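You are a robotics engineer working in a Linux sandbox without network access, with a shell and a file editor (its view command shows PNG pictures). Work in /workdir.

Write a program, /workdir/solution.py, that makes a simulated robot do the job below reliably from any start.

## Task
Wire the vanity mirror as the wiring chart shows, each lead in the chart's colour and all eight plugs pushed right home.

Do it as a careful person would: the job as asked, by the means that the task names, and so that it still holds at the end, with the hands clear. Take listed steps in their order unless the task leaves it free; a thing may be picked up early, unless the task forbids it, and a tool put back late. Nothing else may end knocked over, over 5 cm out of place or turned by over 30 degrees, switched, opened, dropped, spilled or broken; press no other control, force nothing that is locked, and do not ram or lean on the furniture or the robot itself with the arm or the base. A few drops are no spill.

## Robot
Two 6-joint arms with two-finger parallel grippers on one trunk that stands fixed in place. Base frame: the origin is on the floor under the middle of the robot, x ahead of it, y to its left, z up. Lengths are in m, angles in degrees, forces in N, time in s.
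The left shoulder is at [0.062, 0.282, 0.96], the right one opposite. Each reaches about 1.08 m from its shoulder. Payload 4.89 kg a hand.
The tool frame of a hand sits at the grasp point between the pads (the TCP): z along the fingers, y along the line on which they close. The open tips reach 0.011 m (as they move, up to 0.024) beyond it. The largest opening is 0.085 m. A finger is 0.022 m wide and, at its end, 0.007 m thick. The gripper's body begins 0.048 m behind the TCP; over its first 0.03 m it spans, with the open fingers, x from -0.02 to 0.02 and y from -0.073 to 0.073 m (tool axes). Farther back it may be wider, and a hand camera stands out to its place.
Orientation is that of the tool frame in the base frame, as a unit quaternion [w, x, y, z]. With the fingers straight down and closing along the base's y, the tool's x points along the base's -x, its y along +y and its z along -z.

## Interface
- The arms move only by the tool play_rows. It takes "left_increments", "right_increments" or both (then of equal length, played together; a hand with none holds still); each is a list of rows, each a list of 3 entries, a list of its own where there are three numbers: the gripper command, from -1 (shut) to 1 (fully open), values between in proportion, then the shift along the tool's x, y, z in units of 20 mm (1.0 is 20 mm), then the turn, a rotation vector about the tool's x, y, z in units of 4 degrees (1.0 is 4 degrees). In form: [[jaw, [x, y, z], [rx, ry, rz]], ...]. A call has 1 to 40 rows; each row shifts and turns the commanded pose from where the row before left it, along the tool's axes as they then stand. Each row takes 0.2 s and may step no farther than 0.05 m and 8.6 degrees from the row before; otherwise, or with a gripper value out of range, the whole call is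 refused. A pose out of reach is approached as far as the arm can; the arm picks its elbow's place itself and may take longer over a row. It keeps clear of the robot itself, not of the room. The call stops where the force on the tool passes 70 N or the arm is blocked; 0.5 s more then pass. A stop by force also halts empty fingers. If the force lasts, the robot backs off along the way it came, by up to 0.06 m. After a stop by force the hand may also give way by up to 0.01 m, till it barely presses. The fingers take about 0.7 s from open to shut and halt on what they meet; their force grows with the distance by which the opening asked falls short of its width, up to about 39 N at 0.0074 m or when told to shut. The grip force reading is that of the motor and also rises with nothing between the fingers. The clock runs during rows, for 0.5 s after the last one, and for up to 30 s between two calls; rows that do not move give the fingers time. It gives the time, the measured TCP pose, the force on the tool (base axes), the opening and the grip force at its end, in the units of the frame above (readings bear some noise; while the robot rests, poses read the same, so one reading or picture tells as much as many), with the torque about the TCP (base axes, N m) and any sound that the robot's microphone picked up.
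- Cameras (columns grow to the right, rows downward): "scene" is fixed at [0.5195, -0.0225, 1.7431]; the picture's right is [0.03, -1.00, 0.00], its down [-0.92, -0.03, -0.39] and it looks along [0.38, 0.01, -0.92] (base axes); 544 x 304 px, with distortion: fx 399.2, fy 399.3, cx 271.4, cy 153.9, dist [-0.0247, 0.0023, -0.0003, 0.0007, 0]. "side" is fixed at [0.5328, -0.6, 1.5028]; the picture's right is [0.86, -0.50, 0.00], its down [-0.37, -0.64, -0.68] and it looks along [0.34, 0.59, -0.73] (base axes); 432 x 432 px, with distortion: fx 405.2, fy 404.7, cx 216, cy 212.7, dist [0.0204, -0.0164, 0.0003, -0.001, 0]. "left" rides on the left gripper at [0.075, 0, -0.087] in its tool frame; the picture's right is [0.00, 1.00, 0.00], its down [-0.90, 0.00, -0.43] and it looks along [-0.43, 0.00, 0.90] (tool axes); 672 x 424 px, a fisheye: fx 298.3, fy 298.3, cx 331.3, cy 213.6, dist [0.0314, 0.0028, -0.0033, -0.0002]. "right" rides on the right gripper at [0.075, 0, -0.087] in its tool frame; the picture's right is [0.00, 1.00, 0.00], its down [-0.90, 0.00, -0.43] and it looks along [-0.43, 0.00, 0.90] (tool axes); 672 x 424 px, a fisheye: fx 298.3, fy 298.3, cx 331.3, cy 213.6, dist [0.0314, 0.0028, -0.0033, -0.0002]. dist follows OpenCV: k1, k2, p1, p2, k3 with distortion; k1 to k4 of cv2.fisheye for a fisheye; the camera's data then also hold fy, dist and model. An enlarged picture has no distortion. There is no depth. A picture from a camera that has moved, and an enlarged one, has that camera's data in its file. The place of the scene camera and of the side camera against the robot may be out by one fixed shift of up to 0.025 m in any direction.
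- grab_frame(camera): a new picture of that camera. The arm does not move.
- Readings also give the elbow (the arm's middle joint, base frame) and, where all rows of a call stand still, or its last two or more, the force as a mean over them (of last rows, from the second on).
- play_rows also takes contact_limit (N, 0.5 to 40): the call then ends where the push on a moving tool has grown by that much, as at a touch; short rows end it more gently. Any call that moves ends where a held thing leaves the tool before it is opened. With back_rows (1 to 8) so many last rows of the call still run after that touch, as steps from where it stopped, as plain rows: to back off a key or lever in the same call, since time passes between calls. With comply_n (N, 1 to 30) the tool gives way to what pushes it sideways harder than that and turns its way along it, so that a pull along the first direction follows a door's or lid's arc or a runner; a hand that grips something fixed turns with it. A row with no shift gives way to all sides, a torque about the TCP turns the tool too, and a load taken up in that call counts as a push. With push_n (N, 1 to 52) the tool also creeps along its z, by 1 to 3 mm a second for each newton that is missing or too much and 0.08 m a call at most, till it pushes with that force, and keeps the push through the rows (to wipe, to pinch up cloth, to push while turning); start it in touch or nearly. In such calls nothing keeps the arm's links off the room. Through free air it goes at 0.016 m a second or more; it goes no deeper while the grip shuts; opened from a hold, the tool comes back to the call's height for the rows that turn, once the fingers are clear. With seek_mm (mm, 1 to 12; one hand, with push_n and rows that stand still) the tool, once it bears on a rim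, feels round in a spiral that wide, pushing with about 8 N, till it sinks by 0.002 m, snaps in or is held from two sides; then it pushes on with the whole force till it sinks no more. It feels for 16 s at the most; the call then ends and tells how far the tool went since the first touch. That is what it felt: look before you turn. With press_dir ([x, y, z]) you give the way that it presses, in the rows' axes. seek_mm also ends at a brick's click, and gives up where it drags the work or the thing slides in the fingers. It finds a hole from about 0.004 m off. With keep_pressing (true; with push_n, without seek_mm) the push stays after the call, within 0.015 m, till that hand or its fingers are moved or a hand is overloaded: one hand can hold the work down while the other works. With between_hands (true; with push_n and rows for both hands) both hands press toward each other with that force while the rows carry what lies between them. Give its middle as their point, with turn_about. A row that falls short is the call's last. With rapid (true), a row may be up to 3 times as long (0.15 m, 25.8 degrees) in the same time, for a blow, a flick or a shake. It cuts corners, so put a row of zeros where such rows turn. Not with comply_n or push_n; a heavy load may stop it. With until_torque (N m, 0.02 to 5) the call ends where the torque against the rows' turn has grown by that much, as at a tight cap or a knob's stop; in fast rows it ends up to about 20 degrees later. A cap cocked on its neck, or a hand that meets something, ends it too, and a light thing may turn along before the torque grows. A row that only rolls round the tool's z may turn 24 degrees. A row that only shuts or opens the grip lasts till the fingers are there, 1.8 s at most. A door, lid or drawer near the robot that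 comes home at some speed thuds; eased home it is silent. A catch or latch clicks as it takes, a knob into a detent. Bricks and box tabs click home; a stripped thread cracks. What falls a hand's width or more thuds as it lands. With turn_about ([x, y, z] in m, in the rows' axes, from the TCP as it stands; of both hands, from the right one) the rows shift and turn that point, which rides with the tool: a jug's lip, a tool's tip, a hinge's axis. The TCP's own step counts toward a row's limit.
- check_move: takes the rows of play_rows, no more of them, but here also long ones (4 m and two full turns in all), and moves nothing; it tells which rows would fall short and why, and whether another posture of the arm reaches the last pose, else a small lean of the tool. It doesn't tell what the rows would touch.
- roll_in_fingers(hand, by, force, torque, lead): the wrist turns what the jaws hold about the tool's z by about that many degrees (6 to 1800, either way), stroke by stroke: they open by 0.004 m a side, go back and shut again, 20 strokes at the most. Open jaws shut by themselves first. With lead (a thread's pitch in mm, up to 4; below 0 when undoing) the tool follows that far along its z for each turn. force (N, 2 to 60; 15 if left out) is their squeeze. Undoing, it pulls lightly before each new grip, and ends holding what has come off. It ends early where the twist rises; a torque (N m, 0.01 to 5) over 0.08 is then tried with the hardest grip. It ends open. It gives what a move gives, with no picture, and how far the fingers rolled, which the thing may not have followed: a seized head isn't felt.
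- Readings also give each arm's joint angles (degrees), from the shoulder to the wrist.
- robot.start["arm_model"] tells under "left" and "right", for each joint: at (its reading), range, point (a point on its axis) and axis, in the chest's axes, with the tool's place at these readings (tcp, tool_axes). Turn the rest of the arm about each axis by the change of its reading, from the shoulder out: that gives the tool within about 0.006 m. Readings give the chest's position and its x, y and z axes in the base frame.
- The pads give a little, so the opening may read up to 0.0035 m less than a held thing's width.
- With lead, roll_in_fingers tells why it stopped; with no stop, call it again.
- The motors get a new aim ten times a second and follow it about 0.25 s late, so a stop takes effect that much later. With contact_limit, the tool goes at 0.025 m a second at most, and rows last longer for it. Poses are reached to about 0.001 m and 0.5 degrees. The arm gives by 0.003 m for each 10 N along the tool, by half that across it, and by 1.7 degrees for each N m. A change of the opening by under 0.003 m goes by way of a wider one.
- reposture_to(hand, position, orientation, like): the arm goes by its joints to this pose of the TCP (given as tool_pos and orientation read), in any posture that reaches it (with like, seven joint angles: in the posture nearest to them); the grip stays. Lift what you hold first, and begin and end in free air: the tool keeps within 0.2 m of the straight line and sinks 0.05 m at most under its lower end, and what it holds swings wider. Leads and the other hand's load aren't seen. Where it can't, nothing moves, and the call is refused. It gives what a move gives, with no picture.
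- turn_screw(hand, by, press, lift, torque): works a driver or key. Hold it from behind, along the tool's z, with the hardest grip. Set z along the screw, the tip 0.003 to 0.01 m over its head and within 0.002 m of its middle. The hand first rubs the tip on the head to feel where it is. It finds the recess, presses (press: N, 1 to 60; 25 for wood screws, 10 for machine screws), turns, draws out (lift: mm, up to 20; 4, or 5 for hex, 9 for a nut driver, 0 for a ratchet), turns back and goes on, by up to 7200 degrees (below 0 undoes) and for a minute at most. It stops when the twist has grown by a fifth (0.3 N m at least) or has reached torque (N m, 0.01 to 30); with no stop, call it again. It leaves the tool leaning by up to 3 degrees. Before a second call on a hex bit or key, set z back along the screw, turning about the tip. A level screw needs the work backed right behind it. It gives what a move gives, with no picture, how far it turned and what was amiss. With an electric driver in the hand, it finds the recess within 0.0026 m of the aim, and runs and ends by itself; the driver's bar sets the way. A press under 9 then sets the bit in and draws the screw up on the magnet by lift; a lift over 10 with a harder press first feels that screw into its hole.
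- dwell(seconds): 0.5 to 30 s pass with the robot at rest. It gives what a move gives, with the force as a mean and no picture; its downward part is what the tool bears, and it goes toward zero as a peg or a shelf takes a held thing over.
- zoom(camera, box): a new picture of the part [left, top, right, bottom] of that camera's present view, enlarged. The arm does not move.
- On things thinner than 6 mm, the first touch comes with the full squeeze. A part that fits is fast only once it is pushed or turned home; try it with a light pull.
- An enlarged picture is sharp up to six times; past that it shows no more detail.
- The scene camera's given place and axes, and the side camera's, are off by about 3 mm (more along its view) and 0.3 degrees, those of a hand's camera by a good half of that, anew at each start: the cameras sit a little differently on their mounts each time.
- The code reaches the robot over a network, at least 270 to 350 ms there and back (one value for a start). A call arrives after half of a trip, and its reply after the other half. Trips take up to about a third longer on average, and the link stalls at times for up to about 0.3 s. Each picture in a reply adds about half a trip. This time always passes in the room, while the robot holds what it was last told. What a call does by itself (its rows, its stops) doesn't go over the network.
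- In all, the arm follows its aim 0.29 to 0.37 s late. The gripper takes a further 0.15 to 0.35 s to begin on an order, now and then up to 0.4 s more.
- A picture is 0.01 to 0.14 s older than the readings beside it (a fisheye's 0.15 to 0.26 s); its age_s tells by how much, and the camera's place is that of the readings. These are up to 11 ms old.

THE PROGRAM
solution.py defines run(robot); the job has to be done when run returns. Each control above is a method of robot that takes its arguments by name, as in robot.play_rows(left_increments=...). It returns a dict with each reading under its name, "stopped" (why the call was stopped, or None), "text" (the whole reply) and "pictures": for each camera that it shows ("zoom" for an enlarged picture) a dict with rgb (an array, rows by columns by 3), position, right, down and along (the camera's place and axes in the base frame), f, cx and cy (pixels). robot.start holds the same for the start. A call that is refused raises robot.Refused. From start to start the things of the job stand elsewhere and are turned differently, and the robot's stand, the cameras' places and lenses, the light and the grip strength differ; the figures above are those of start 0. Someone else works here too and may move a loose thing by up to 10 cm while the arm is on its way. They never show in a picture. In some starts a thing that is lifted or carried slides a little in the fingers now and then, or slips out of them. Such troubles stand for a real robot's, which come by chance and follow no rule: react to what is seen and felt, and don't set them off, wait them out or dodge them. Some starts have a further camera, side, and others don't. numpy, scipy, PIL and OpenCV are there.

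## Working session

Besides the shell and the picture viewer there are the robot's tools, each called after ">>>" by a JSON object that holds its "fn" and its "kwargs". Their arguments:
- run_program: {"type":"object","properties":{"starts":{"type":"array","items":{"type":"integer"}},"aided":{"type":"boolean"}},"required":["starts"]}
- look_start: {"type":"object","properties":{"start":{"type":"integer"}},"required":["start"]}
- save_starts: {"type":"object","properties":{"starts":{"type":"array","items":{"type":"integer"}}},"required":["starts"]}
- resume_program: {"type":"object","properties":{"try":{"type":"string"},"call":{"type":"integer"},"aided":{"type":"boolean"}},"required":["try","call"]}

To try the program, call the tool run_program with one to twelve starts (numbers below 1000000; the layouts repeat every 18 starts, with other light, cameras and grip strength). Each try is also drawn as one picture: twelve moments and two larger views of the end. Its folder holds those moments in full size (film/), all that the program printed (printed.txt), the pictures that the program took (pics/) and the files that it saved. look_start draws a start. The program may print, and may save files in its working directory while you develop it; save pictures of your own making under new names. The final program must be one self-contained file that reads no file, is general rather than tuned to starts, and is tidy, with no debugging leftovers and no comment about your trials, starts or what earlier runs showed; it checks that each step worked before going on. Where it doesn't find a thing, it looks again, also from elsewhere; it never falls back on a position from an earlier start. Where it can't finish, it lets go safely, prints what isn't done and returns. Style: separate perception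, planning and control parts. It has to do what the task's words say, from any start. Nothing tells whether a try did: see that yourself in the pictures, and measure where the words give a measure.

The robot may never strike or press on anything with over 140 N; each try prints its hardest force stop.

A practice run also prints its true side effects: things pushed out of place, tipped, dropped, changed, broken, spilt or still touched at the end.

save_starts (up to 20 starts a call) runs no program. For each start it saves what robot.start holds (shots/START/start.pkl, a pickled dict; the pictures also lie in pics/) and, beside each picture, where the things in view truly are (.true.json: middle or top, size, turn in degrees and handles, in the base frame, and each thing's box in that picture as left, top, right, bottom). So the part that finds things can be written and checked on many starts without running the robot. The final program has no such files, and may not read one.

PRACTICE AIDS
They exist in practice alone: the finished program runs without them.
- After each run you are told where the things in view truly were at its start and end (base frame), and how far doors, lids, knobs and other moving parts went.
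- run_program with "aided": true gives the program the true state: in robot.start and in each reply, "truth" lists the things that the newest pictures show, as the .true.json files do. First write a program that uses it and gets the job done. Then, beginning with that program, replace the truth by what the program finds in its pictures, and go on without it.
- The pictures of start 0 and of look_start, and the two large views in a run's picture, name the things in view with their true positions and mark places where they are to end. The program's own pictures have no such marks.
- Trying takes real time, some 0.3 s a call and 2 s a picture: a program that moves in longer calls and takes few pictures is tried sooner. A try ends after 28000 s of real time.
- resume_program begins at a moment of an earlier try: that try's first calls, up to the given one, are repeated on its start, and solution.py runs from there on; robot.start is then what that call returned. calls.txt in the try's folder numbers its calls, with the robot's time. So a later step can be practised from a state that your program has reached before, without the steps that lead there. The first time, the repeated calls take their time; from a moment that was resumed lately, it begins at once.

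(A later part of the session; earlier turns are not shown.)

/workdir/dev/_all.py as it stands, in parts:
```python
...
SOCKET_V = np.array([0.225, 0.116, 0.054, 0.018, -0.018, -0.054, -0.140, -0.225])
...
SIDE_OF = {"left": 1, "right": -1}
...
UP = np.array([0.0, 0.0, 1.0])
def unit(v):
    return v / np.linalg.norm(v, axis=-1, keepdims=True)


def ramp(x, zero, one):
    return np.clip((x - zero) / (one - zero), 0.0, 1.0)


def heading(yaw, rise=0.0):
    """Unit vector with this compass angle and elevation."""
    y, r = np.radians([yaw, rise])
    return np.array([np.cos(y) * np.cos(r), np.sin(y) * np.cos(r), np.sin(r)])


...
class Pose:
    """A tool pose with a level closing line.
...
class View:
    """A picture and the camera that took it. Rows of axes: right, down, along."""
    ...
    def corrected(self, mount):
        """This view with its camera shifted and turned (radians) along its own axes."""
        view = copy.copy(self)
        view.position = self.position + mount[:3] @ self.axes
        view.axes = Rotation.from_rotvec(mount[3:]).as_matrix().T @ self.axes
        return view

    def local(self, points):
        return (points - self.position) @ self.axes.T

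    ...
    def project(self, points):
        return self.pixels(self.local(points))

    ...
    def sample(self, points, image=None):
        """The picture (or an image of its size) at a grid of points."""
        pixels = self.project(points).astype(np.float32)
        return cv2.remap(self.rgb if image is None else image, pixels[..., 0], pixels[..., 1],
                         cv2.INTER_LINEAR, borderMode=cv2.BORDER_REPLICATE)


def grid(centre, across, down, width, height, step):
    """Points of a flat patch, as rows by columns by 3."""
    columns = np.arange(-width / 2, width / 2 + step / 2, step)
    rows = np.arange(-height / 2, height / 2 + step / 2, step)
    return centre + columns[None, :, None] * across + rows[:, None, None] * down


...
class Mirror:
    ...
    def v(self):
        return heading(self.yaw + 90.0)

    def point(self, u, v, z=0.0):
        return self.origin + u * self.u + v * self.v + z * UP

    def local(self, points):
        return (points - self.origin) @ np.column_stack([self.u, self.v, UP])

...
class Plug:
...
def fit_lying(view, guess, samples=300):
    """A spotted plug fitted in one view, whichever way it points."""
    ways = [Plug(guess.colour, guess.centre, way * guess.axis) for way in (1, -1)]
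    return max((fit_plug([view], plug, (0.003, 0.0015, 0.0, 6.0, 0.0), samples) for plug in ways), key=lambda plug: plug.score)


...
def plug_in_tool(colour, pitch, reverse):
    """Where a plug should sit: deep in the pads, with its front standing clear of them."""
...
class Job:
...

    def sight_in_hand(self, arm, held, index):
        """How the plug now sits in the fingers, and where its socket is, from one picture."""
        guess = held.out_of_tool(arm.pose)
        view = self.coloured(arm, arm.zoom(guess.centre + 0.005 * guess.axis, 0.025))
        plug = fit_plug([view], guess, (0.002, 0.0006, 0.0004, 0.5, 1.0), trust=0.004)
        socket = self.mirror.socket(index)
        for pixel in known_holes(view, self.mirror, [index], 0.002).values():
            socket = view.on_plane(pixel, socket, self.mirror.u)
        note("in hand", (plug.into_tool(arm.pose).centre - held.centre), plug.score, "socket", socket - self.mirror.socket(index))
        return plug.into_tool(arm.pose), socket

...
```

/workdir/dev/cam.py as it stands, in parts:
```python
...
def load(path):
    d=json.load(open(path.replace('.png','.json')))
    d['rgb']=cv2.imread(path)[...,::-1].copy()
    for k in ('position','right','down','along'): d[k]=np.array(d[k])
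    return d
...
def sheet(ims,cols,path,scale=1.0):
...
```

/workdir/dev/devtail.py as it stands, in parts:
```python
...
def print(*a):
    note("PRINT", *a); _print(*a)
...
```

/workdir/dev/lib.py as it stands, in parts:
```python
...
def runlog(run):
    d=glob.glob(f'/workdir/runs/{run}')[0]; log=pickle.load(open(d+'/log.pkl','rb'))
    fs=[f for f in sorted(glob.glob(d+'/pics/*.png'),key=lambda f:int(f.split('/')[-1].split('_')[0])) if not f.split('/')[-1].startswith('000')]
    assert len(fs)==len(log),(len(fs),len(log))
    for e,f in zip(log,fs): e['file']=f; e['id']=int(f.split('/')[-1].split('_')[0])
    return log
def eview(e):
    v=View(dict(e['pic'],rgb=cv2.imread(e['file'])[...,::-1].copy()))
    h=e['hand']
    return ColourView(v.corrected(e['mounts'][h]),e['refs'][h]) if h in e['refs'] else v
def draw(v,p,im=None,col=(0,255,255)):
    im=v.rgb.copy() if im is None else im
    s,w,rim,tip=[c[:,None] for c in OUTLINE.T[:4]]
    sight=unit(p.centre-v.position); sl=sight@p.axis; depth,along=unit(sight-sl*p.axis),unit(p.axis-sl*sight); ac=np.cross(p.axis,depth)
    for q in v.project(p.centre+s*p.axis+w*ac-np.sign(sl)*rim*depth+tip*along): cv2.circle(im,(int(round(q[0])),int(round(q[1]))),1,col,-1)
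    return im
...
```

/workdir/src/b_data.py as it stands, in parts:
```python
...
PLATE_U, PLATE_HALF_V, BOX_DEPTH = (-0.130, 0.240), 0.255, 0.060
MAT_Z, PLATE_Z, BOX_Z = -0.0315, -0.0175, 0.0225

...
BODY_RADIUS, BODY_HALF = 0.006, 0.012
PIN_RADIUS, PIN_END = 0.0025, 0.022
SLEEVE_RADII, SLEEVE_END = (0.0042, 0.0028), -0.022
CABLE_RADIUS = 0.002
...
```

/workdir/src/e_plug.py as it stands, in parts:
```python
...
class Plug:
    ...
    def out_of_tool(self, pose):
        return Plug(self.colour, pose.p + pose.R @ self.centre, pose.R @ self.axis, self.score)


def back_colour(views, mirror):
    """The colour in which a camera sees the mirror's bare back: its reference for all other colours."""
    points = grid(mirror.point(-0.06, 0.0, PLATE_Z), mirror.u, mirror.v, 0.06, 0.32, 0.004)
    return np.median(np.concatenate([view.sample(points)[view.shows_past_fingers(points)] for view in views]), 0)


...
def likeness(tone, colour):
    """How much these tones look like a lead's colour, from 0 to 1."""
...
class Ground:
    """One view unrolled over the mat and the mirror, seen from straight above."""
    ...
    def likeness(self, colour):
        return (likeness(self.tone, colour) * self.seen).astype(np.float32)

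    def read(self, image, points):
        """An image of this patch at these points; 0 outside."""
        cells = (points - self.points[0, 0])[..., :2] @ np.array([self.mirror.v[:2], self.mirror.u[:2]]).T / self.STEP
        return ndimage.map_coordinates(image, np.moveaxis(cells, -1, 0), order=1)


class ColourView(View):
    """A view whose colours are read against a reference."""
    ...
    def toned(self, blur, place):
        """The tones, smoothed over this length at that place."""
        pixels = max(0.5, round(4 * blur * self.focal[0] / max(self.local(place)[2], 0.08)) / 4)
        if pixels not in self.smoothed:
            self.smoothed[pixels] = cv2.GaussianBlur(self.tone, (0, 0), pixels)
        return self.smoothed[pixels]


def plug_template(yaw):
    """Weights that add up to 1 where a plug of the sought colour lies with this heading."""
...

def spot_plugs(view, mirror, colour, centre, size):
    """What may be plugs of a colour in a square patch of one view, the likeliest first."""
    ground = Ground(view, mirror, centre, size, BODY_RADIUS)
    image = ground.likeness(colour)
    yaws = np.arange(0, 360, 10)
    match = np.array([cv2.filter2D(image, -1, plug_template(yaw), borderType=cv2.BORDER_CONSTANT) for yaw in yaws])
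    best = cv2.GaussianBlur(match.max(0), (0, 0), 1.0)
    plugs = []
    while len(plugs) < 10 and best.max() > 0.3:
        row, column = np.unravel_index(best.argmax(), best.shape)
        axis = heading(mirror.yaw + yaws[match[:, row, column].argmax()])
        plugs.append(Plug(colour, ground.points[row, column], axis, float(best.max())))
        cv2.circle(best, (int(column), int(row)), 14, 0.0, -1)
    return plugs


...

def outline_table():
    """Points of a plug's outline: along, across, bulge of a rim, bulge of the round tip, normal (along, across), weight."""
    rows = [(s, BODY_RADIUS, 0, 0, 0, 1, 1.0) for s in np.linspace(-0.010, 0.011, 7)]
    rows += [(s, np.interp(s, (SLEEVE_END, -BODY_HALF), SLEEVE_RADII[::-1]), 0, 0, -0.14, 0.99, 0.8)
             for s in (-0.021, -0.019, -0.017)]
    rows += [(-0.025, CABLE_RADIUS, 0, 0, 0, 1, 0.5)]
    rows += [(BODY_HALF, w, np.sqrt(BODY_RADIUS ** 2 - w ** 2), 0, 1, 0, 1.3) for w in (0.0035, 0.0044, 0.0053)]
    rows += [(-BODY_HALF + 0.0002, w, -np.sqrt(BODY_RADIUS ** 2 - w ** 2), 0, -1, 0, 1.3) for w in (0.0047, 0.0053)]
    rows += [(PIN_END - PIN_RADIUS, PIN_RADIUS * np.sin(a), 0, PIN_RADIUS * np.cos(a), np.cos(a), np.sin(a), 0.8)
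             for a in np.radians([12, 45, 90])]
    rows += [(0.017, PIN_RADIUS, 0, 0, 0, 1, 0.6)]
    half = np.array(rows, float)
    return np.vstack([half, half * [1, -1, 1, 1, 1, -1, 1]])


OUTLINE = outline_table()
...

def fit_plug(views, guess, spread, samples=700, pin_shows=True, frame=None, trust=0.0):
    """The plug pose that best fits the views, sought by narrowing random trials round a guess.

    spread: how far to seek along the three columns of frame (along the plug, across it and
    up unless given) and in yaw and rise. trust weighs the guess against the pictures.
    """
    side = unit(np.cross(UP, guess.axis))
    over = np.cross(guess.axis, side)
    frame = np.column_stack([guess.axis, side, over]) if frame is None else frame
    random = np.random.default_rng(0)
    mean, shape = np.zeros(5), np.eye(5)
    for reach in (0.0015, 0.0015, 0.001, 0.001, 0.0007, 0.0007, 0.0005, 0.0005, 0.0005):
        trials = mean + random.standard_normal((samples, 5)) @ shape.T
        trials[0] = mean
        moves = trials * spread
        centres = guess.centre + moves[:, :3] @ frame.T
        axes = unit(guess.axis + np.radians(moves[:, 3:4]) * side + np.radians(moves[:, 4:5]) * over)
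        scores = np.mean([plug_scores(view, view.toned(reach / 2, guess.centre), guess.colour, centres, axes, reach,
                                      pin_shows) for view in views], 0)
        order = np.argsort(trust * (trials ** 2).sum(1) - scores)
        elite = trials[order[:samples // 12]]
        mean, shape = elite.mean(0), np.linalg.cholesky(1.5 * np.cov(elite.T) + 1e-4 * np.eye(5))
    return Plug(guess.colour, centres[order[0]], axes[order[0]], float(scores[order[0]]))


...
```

View /workdir/dev/m0.png

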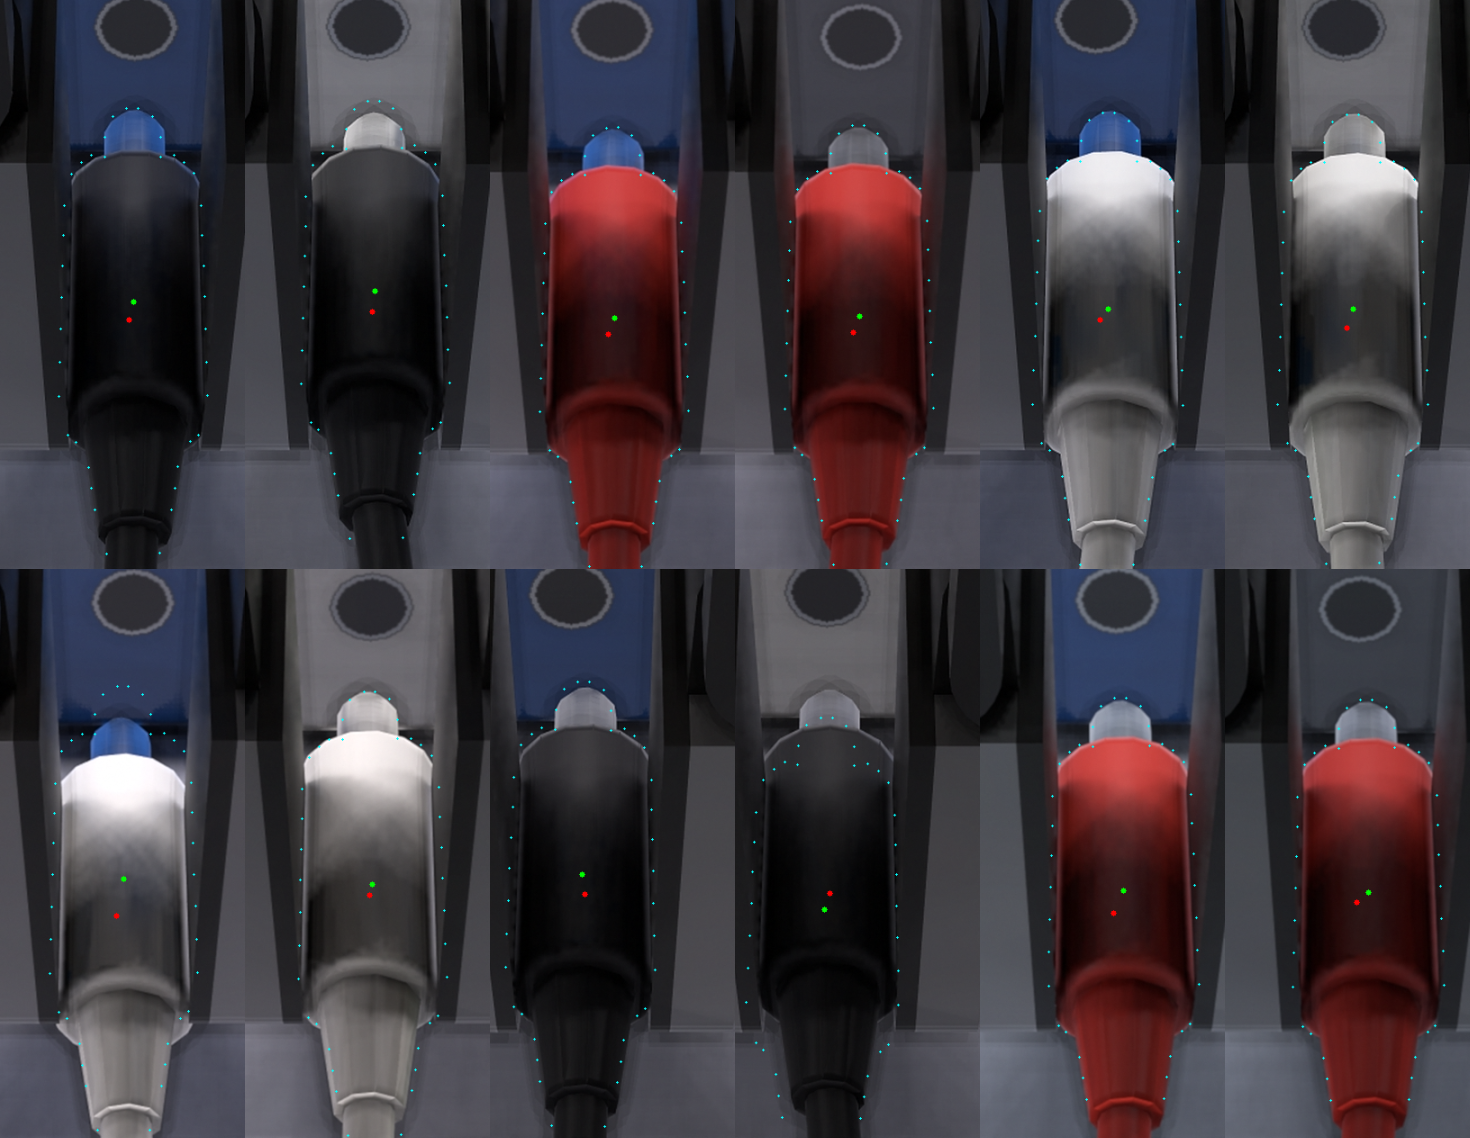

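```bash
cd /workdir/dev; cat > t8.py <<'E'
from lib import *
ims=[]
log=runlog('013_start2')
for e in [e for e in log if 'seat_gap' in e['by']][2:5:2]+[e for e in log if 'measure_plug' in e['by']][7:12:2]:
    m=Mirror(*e['mirror']); v=eview(e)
    t=min([t for t in e['truth'] if 'plug' in t['name']],key=lambda t:np.linalg.norm(v.project(np.array(t['centre']))-336)); col=t['name'].split()[0]
    p=fit_lying(v,Plug(col,np.array(t['centre']),heading(t['yaw']+90)))
    if 'seat_gap' in e['by']: 
        i=np.argmin(np.abs(SOCKET_V-m.local(p.centre)[1])); p=Plug(col,m.point(-0.012,SOCKET_V[i]),m.u)
    sight=unit(p.centre-v.position); print(t['name'],t.get('size'),'slant',np.degrees(np.arcsin(sight@p.axis)),(t['centre']-p.centre)@p.axis)
    im=v.sample(grid(p.centre,p.axis,unit(np.cross(p.axis,sight)),0.056,0.016,0.00005)).copy()
    for k in range(-26,27,2): cv2.line(im,(560+k*20,0),(560+k*20,25 if k%10 else 320),(255,255,0),1)
    for k in range(-6,7,1): cv2.line(im,(0,160+k*20),(30 if k%6 else 1120,160+k*20),(255,255,0),1)
    ims.append(im)
sheet(ims[:4],1,'m0.png',0.9)
E
python t8.py
```

```text
red plug [0.012, 0.012, 0.044] slant 4.999846936613292 -9.073441853355992e-05
white plug [0.012, 0.012, 0.044] slant 5.081857511357918 -0.000553955429902535
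red plug [0.012, 0.012, 0.044] slant 20.877314660889887 -0.0007735941515006463
red plug [0.012, 0.012, 0.044] slant 22.78331706214966 -0.002526553482773042
white plug [0.012, 0.012, 0.044] slant -22.41711472999671 0.0007096894307590573
```

View /workdir/dev/m0.png

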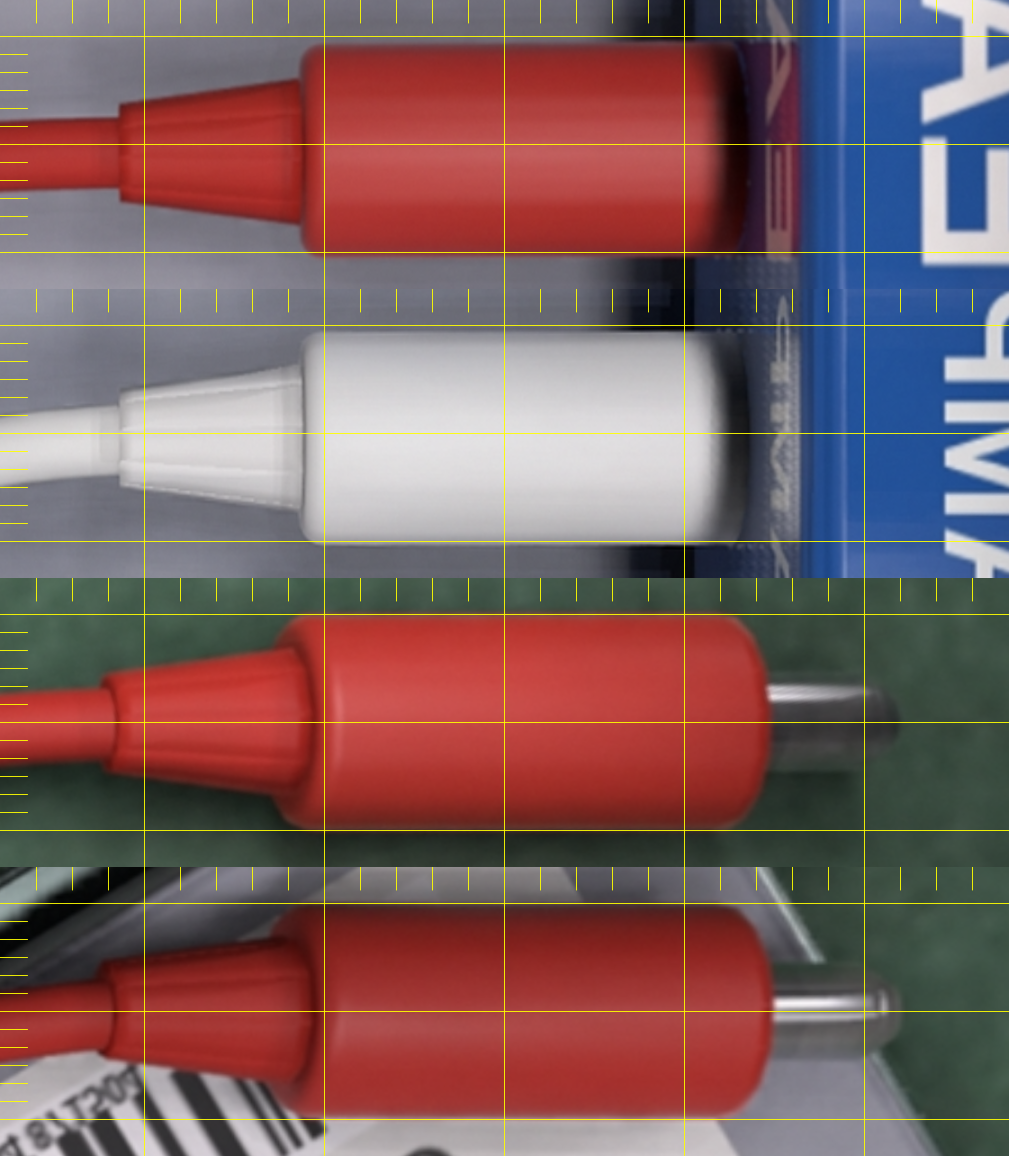

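```bash
cd /workdir/dev; python - <<'E'
p='../src/b_data.py'; s=open(p).read()
s=s.replace("SLEEVE_RADII, SLEEVE_END = (0.0042, 0.0028), -0.022","SLEEVE_RADII, SLEEVE_END = (0.004, 0.0027), -0.022")
s=s.replace("MAT_Z, PLATE_Z, BOX_Z = -0.0315, -0.0175, 0.0225","MAT_Z, PLATE_Z, BOX_Z = -0.0313, -0.0174, 0.0225\nFACE_U = 0.0007                                     # the sockets' rims stand a little proud of the boxes")
open(p,'w').write(s)
p='../src/e_plug.py'; s=open(p).read()
s=s.replace('''        return (likeness(self.tone, colour) * self.seen).astype(np.float32)
''','''        """Where the colour shows; the print on a white label does not count as white."""
        light = self.tone[..., 0]
        plain = ramp(cv2.dilate(light, np.ones((3, 3), np.uint8)) - light, 0.3, 0.15) if colour == "white" else 1.0
        return (likeness(self.tone, colour) * plain * self.seen).astype(np.float32)
''')
a=s.index('def outline_table'); b=s.index('def fit_plug')
s=s[:a]+'''def both_sides(rows):
    """An outline from its one half. Columns: along, across, bulge of a rim, bulge of the round tip,
    normal (along, across), weight."""
    half = np.array(rows, float)
    return np.vstack([half, half * [1, -1, 1, 1, 1, -1, 1]])


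def rim_rows(s, angles, weight):
    way, radius = np.sign(s), BODY_RADIUS - 0.0001
    return [(s, radius * np.sin(a), way * radius * np.cos(a), 0, way * np.cos(a), 0.5 * np.sin(a), weight)
            for a in np.radians(angles)]


def pin_rows(angles, weight):
    return [(PIN_END - PIN_RADIUS, PIN_RADIUS * np.sin(a), 0, PIN_RADIUS * np.cos(a), np.cos(a), np.sin(a), weight)
            for a in np.radians(angles)] + [(0.0175, PIN_RADIUS, 0, 0, 0, 1, 0.6)]


BODY_ROWS = ([(s, BODY_RADIUS - 0.0001, 0, 0, 0, 1, 1.0) for s in np.linspace(-0.010, 0.011, 7)]
             + [(s, np.interp(s, (SLEEVE_END, -BODY_HALF), SLEEVE_RADII[::-1]), 0, 0, -0.14, 0.99, 0.8)
                for s in (-0.021, -0.019, -0.017)]
             + [(-0.025, CABLE_RADIUS, 0, 0, 0, 1, 0.5)] + rim_rows(0.0003 - BODY_HALF, (50, 62), 1.3))
WHOLE_OUTLINE = both_sides(BODY_ROWS + rim_rows(BODY_HALF, (35, 47, 62), 1.3) + pin_rows((12, 45, 90), 0.8))
SEATED_OUTLINE = both_sides(BODY_ROWS)
FRONT_OUTLINE = both_sides(rim_rows(BODY_HALF, range(4, 66, 8), 1.0) + pin_rows((10, 35, 60, 90), 0.6))
INSIDE = np.array([(s, w) for s in np.linspace(-0.009, 0.009, 7) for w in (-0.0038, 0, 0.0038)]
                  + [(-0.015, 0), (-0.018, 0), (-0.021, 0), (-0.025, 0), (-0.028, 0)])


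def outline_scores(view, outline, centres, axes, reach):
    """For each pose of a plug, how well its outline lies on edges of the picture; and its direction across the view."""
    tone = view.toned(reach / 2, centres[0])
    s, w, rim, tip, normal_s, normal_w, weight = [column[None, :, None] for column in outline.T]
    centres, axes = centres[:, None], axes[:, None]
    sight = unit(centres + s * axes - view.position)
    slant = (sight * axes).sum(-1, keepdims=True)
    depth, along = unit(sight - slant * axes), unit(axes - slant * sight)
    across = np.cross(axes, depth)
    points = centres + s * axes + w * across - np.sign(slant) * rim * depth + tip * along
    normals = unit(normal_s * along + normal_w * across)
    step = view.sample(points + reach * normals, tone) - view.sample(points - reach * normals, tone)
    contrast = np.linalg.norm(step * [1.0, 2.5, 2.0], axis=-1)
    return (contrast / (contrast + 0.25)) @ weight.ravel() / weight.sum(), across[:, :1]


def plug_scores(view, colour, outline, centres, axes, reach):
    """For each pose, how well the outline fits, with the plug's colour unbroken within it."""
    edges, across = outline_scores(view, outline, centres, axes, reach)
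    points = centres[:, None] + INSIDE[:, :1] * axes[:, None] + INSIDE[:, 1:] * across
    within = likeness(view.sample(points, view.toned(0.0002, centres[0])), colour).mean(1)
    return edges * (0.2 + 0.8 * within ** 3)


def fit_held(view, guess, way):
    """The plug between the fingers, from its front and its pin; it may have slid this way or back."""
    sideways = unit(np.cross(UP, guess.axis))
    slides, asides = np.meshgrid(np.arange(-0.007, 0.007, 0.00015), np.arange(-0.0016, 0.0016, 0.00015))
    centres = guess.centre + slides.reshape(-1, 1) * way + asides.reshape(-1, 1) * sideways
    axes = np.broadcast_to(guess.axis, centres.shape)
    scores = np.mean([outline_scores(view, FRONT_OUTLINE, centres, axes, reach)[0] for reach in (0.00025, 0.0005)], 0)
    return Plug(guess.colour, centres[scores.argmax()], guess.axis, float(scores.max()))


'''+s[b:]
s=s.replace("samples=700, pin_shows=True, frame=None, trust=0.0):","samples=700, outline=WHOLE_OUTLINE, frame=None):")
s=s.replace(" and in yaw and rise. trust weighs the guess against the pictures."," and in yaw and rise.")
s=s.replace('''        scores = np.mean([plug_scores(view, view.toned(reach / 2, guess.centre), guess.colour, centres, axes, reach,
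                                      pin_shows) for view in views], 0)
        order = np.argsort(trust * (trials ** 2).sum(1) - scores)
''','''        scores = np.mean([plug_scores(view, guess.colour, outline, centres, axes, reach) for view in views], 0)
        order = np.argsort(-scores)
''')
open(p,'w').write(s)
p='lib.py'; s=open(p).read()
s=s.replace("def draw(v,p,im=None,col=(0,255,255)):","def draw(v,p,im=None,col=(0,255,255),OUTLINE=WHOLE_OUTLINE):").replace("sight=unit(p.centre-v.position); sl=sight@p.axis;","sight=unit(p.centre+s*p.axis-v.position); sl=(sight@p.axis)[:,None];")
open(p,'w').write(s)
E
cat > t7.py <<'E'
from lib import *
ims=[]
for run in sys.argv[1:]:
    log=runlog(run)
    for e in [e for e in log if 'sight_in_hand' in e['by']]:
        m=Mirror(*e['mirror']); P=Pose(**e['pose']); v=eview(e)
        t=min([t for t in e['truth'] if 'plug' in t['name']],key=lambda t:np.linalg.norm(t['centre']-P.p)); col=t['name'].split()[0]
        held=plug_in_tool(col,6,False); g=held.out_of_tool(P); sight=unit(g.centre+0.015*g.axis-v.position)
        p=fit_held(v,g,unit(g.axis-(g.axis@sight)*sight))
        im=np.ascontiguousarray(draw(v,p,OUTLINE=FRONT_OUTLINE)[::-1,::-1][110:330,236:436])
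        cv2.putText(im,'%.2f %.1f %.1f'%(p.score,*(p.centre-g.centre)[:2]*1000),(3,210),0,0.5,(255,255,0),1); ims.append(im)
sheet(ims,8,'m0.png',0.9)
E
python t7.py 013_start2 013_start0 013_start10
cat > t9.py <<'E'
from lib import *
log=runlog('013_start10'); ims=[]
for n,size in ((255,0.14),(259,0.1),(262,0.5),(265,0.5)):
    e=[e for e in log if e['n']==n][0]; v=eview(e); m=Mirror(*e['mirror'])
    t=min([t for t in e['truth'] if 'white plug' in t['name']],key=lambda t:t['centre'][0]); c=np.array(t['centre'])
    C=c if size<0.3 else m.point(0,-0.2)
    sp=spot_plugs(v,m,'white',C,size); fs=[fit_lying(v,s) for s in sp]
    print(n,[('%.2f %.2f d%.0f'%(s.score,f.score,1000*np.linalg.norm(f.centre-c))) for s,f in zip(sp,fs)],'true',fit_lying(v,Plug('white',c,heading(t['yaw']+90))).score)
    g=Ground(v,m,c,0.14,BODY_RADIUS); ims+=[v.sample(g.points),(g.likeness('white')*255).astype(np.uint8)]
sheet(ims,8,'m1.png',1.3)
a=cv2.imread('m0.png');b=cv2.imread('m1.png'); w=min(a.shape[1],b.shape[1]); cv2.imwrite('m0.png',np.vstack([a[:,:w],b[:,:w]]))
E
python t9.py
```

```text
255 ['0.64 0.32 d36', '0.60 0.36 d21', '0.59 0.31 d21', '0.53 0.29 d36', '0.48 0.30 d23', '0.48 0.48 d0', '0.42 0.31 d30', '0.38 0.34 d28', '0.34 0.09 d72', '0.32 0.09 d76'] true 0.4799112918563391
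259 ['0.65 0.31 d24', '0.60 0.33 d23', '0.51 0.20 d20', '0.50 0.37 d24', '0.47 0.44 d3', '0.44 0.57 d0', '0.38 0.32 d24', '0.35 0.39 d6', '0.34 0.36 d24', '0.31 0.28 d24'] true 0.5569771139650623
262 ['0.88 0.69 d316', '0.74 0.09 d181', '0.73 0.12 d294', '0.72 0.27 d321', '0.70 0.08 d235', '0.70 0.20 d134', '0.70 0.08 d240', '0.70 0.12 d294', '0.69 0.09 d292', '0.67 0.32 d322'] true 0.40839934289389623
265 ['0.97 0.47 d245', '0.75 0.09 d308', '0.71 0.30 d360', '0.70 0.09 d263', '0.70 0.29 d242', '0.70 0.09 d233', '0.69 0.10 d186', '0.69 0.09 d216', '0.69 0.09 d234', '0.67 0.20 d161'] true 0.4655437590772187
```

View /workdir/dev/m0.png

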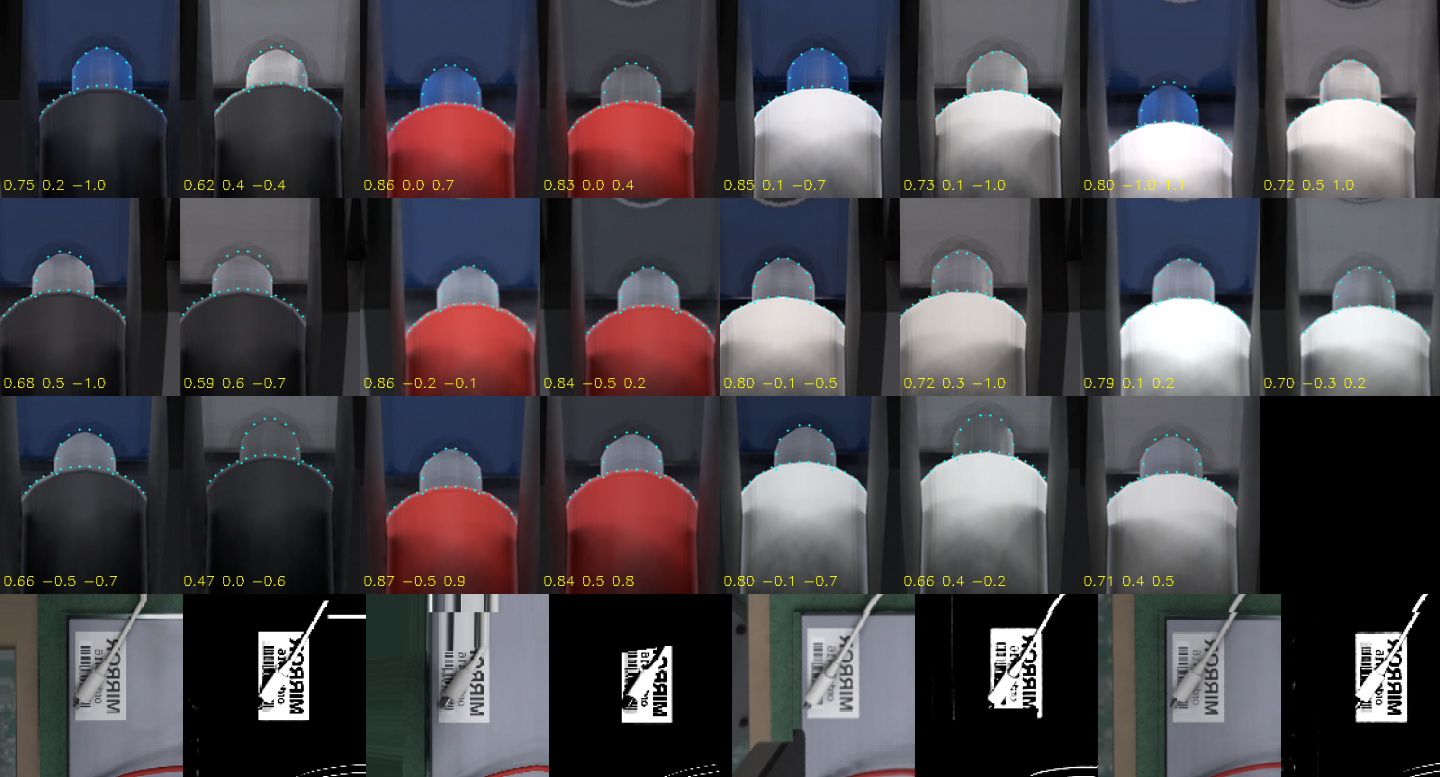

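```bash
cd /workdir/dev; python - <<'E'
p='../src/e_plug.py'; s=open(p).read()
a=s.index('def spot_plugs'); b=s.index('def both_sides')
s=s[:a]+'''def spot_plugs(view, mirror, colour, centre, size, count=6):
    """What may be plugs of a colour in a square patch of one view, the likeliest first."""
    ground = Ground(view, mirror, centre, size, BODY_RADIUS)
    image = ground.likeness(colour)
    yaws = np.arange(0, 360, 10)
    match = np.array([cv2.filter2D(image, -1, plug_template(yaw), borderType=cv2.BORDER_CONSTANT) for yaw in yaws])
    turns, rows, columns = np.nonzero(match > 0.3)
    if not len(turns):
        return []
    centres, axes = ground.points[rows, columns], np.array([heading(mirror.yaw + yaw) for yaw in yaws])[turns]
    scores = np.concatenate([plug_scores(view, colour, WHOLE_OUTLINE, centres[i:i + 2000], axes[i:i + 2000], 0.0011)
                             for i in range(0, len(turns), 2000)]) * (0.7 + 0.3 * match[turns, rows, columns])
    plugs = []
    while len(plugs) < count and scores.max() > 0.15:
        best = scores.argmax()
        plugs.append(fit_lying(view, Plug(colour, centres[best], axes[best]), 200))
        scores[np.linalg.norm((centres - centres[best])[:, :2], axis=1) < 0.012] = 0.0
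    return sorted(plugs, key=lambda plug: -plug.score)


def fit_lying(view, guess, samples=300):
    """A plug fitted in one view at the height of a guess, whichever way it points."""
    ways = [Plug(guess.colour, guess.centre, way * guess.axis) for way in (1, -1)]
    return max((fit_plug([view], plug, (0.003, 0.0015, 0.0, 6.0, 0.0), samples) for plug in ways), key=lambda plug: plug.score)


'''+s[b:]
open(p,'w').write(s)
E
cat > t9.py <<'E'
from lib import *
log=runlog('013_start10'); ims=[]
def rep(tag,v,m,col,C,size,truth):
    t0=time.time(); sp=spot_plugs(v,m,col,C,size); cs=np.array([t['centre'] for t in truth if t['name']==col+' plug'])
    d=lambda f:1000*np.linalg.norm((f.centre-cs)[:,:2],axis=1).min()
    print(tag,col,' '.join('%.2f%s'%(f.score,'' if d(f)<12 else '*') for f in sp),'(%.1fs)'%(time.time()-t0))
for n,size in ((255,0.14),(259,0.1),(262,0.5),(265,0.5)):
    e=[e for e in log if e['n']==n][0]; v=eview(e); m=Mirror(*e['mirror'])
    t=min([t for t in e['truth'] if 'white plug' in t['name']],key=lambda t:t['centre'][0]); c=np.array(t['centre'])
    rep(n,v,m,'white',c if size<0.3 else m.point(0,-0.2),size,e['truth'])
cal=pickle.load(open('cal.pkl','rb'))
for f,(o,yaw,mounts) in cal.items():
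    if not any(k in f for k in('start11','start16','start3/','start1/')): continue
    log=pickle.load(open(f,'rb')); m=Mirror(o,yaw)
    for h,s in SIDE_OF.items():
        ref=back_colour([View(e['pic']) for e in log if e['hand']==h and e['tag'] in('blue','outer')],m)
        e=[e for e in log if e['hand']==h and e['tag']=='side'][0]; v=ColourView(View(e['pic']).corrected(mounts[h]),ref)
        for col in ('black' if s>0 else 'red','white'): rep(f[12:19]+h[0],v,m,col,m.point(0.02,0.39*s),0.52,e['truth'])
E
python t9.py
```

```text
255 white 0.54 0.48 0.37* 0.36* 0.34* 0.31* (1.2s)
259 white 0.56 0.52 0.39 0.36* 0.33* 0.31* (1.0s)
262 white 0.69 0.41 0.37* 0.34* 0.32* 0.31* (3.4s)
265 white 0.46 0.44 0.31* 0.30* 0.30* 0.30* (3.4s)
start1/l black 0.47 0.44 0.38 0.26* 0.25* 0.24* (3.4s)
start1/l white 0.57 0.56 0.56 0.46 0.45 0.26* (2.8s)
start1/r red 0.72 0.69 0.68 0.63 0.49 0.23* (2.8s)
start1/r white 0.61 0.56 0.53 0.50 0.50 0.20* (2.9s)
start11l black 0.48 0.46 0.41 0.31 0.23* 0.21* (2.7s)
start11l white 0.23 0.23 (2.0s)
start11r red 0.74 0.73 0.67 0.65 0.53 0.51 (2.7s)
start11r white 0.62 0.60 0.55 0.53 0.25* 0.25* (3.0s)
start16l black 0.64 0.63 0.36* 0.34* 0.33* 0.30* (3.2s)
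start16l white 0.72 0.69 0.55 0.53 0.32* 0.31* (2.8s)
start16r red 0.78 0.76 0.72 0.67 0.66 0.41 (2.8s)
start16r white 0.68 0.66 0.64 0.64 0.64 0.15* (2.8s)
start3/l black 0.64 0.53 0.46 0.35* 0.34* 0.30* (3.0s)
start3/l white 0.67 0.64 0.52 0.42* 0.38* 0.33* (2.9s)
start3/r red 0.71 0.66 0.42 0.28* 0.25* 0.23* (2.6s)
start3/r white 0.64 0.63 0.47 0.46 0.32* 0.30* (3.0s)
```

```bash
cd /workdir/dev; cat > t10.py <<'E'
from lib import *
cal=pickle.load(open('cal.pkl','rb'))
for f,(o,yaw,mounts) in cal.items():
    log=pickle.load(open(f,'rb')); m=Mirror(o,yaw)
    for h,s in SIDE_OF.items():
        ref=back_colour([View(e['pic']) for e in log if e['hand']==h and e['tag'] in('blue','outer')],m)
        e=[e for e in log if e['hand']==h and e['tag']=='side'][0]; v=ColourView(View(e['pic']).corrected(mounts[h]),ref)
        t=min([t for t in e['truth'] if t['name']=='white plug' and m.local(np.array(t['centre']))[1]*s>0],key=lambda t:t['centre'][0])
        g=grid(np.array(t['centre']),m.u,m.v,0.012,0.005,0.001); g2=grid(m.point(-0.05,0.2*s,PLATE_Z),m.u,m.v,0.03,0.03,0.002)
        med=lambda a:np.median(a.reshape(-1,3),0)
        print(f[16:19],h[0],ref.astype(int),med(v.sample(g)).astype(int),np.round(med(v.sample(g,v.tone)),2),'plate',med(v.sample(g2)).astype(int),np.round(med(v.sample(g2,v.tone)),2))
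E
python t10.py
```

```text
t1/ l [173 168 178] [205 196 192] [0.13 0.03 0.09] plate [164 159 169] [-0.05 -0.   -0.  ]
t1/ r [177 176 189] [234 227 222] [0.22 0.03 0.1 ] plate [194 191 205] [ 0.08 -0.    0.01]
t10 l [138 144 157] [187 190 190] [0.24 0.03 0.11] plate [146 151 165] [ 0.05 -0.    0.  ]
t10 r [153 156 172] [186 186 187] [0.15 0.04 0.1 ] plate [149 151 166] [-0.03  0.    0.  ]
t11 l [196 186 191] [255 254 244] [0.26 0.05 0.02] plate [216 205 211] [ 0.09 -0.   -0.  ]
t11 r [184 184 202] [193 189 189] [0.   0.03 0.11] plate [185 184 202] [ 0.   -0.    0.01]
t12 l [147 148 158] [217 215 210] [0.33 0.03 0.1 ] plate [165 166 176] [0.11 0.   0.  ]
t12 r [156 158 170] [182 181 176] [0.1  0.04 0.12] plate [151 153 163] [-0.04  0.    0.01]
t14 l [142 141 152] [190 184 181] [0.23 0.03 0.11] plate [153 151 162] [ 0.07 -0.    0.01]
t14 r [164 167 179] [174 171 167] [0.   0.02 0.12] plate [156 157 169] [-0.05 -0.    0.01]
t15 l [164 168 187] [194 195 199] [0.12 0.03 0.11] plate [159 163 181] [-0.03  0.    0.  ]
t15 r [168 176 194] [223 228 229] [0.23 0.03 0.11] plate [182 191 211] [ 0.08 -0.   -0.  ]
t16 l [161 158 172] [179 172 172] [0.06 0.03 0.1 ] plate [159 156 170] [-0.01  0.   -0.  ]
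t16 r [188 179 189] [235 222 216] [0.18 0.04 0.09] plate [191 182 192] [0.02 0.   0.  ]
t17 l [160 161 172] [205 203 199] [0.2  0.04 0.1 ] plate [168 169 181] [0.04 0.   0.  ]
t17 r [185 191 206] [236 238 234] [0.19 0.03 0.11] plate [190 196 210] [0.02 0.   0.  ]
t3/ l [167 169 189] [199 197 202] [0.13 0.03 0.1 ] plate [155 156 175] [-0.07 -0.    0.  ]
t3/ r [159 161 180] [201 199 203] [0.18 0.03 0.11] plate [163 165 184] [ 0.02 -0.    0.  ]
t4/ l [197 198 206] [254 254 248] [0.22 0.02 0.07] plate [218 219 228] [ 0.1 -0.   0. ]
t4/ r [186 195 208] [220 227 223] [0.12 0.03 0.1 ] plate [191 200 213] [0.02 0.   0.  ]
t5/ l [154 147 154] [220 206 198] [0.3  0.03 0.1 ] plate [172 164 172] [ 0.11 -0.    0.  ]
t5/ r [150 137 141] [169 153 142] [0.08 0.04 0.11] plate [151 139 141] [0.01 0.01 0.01]
```

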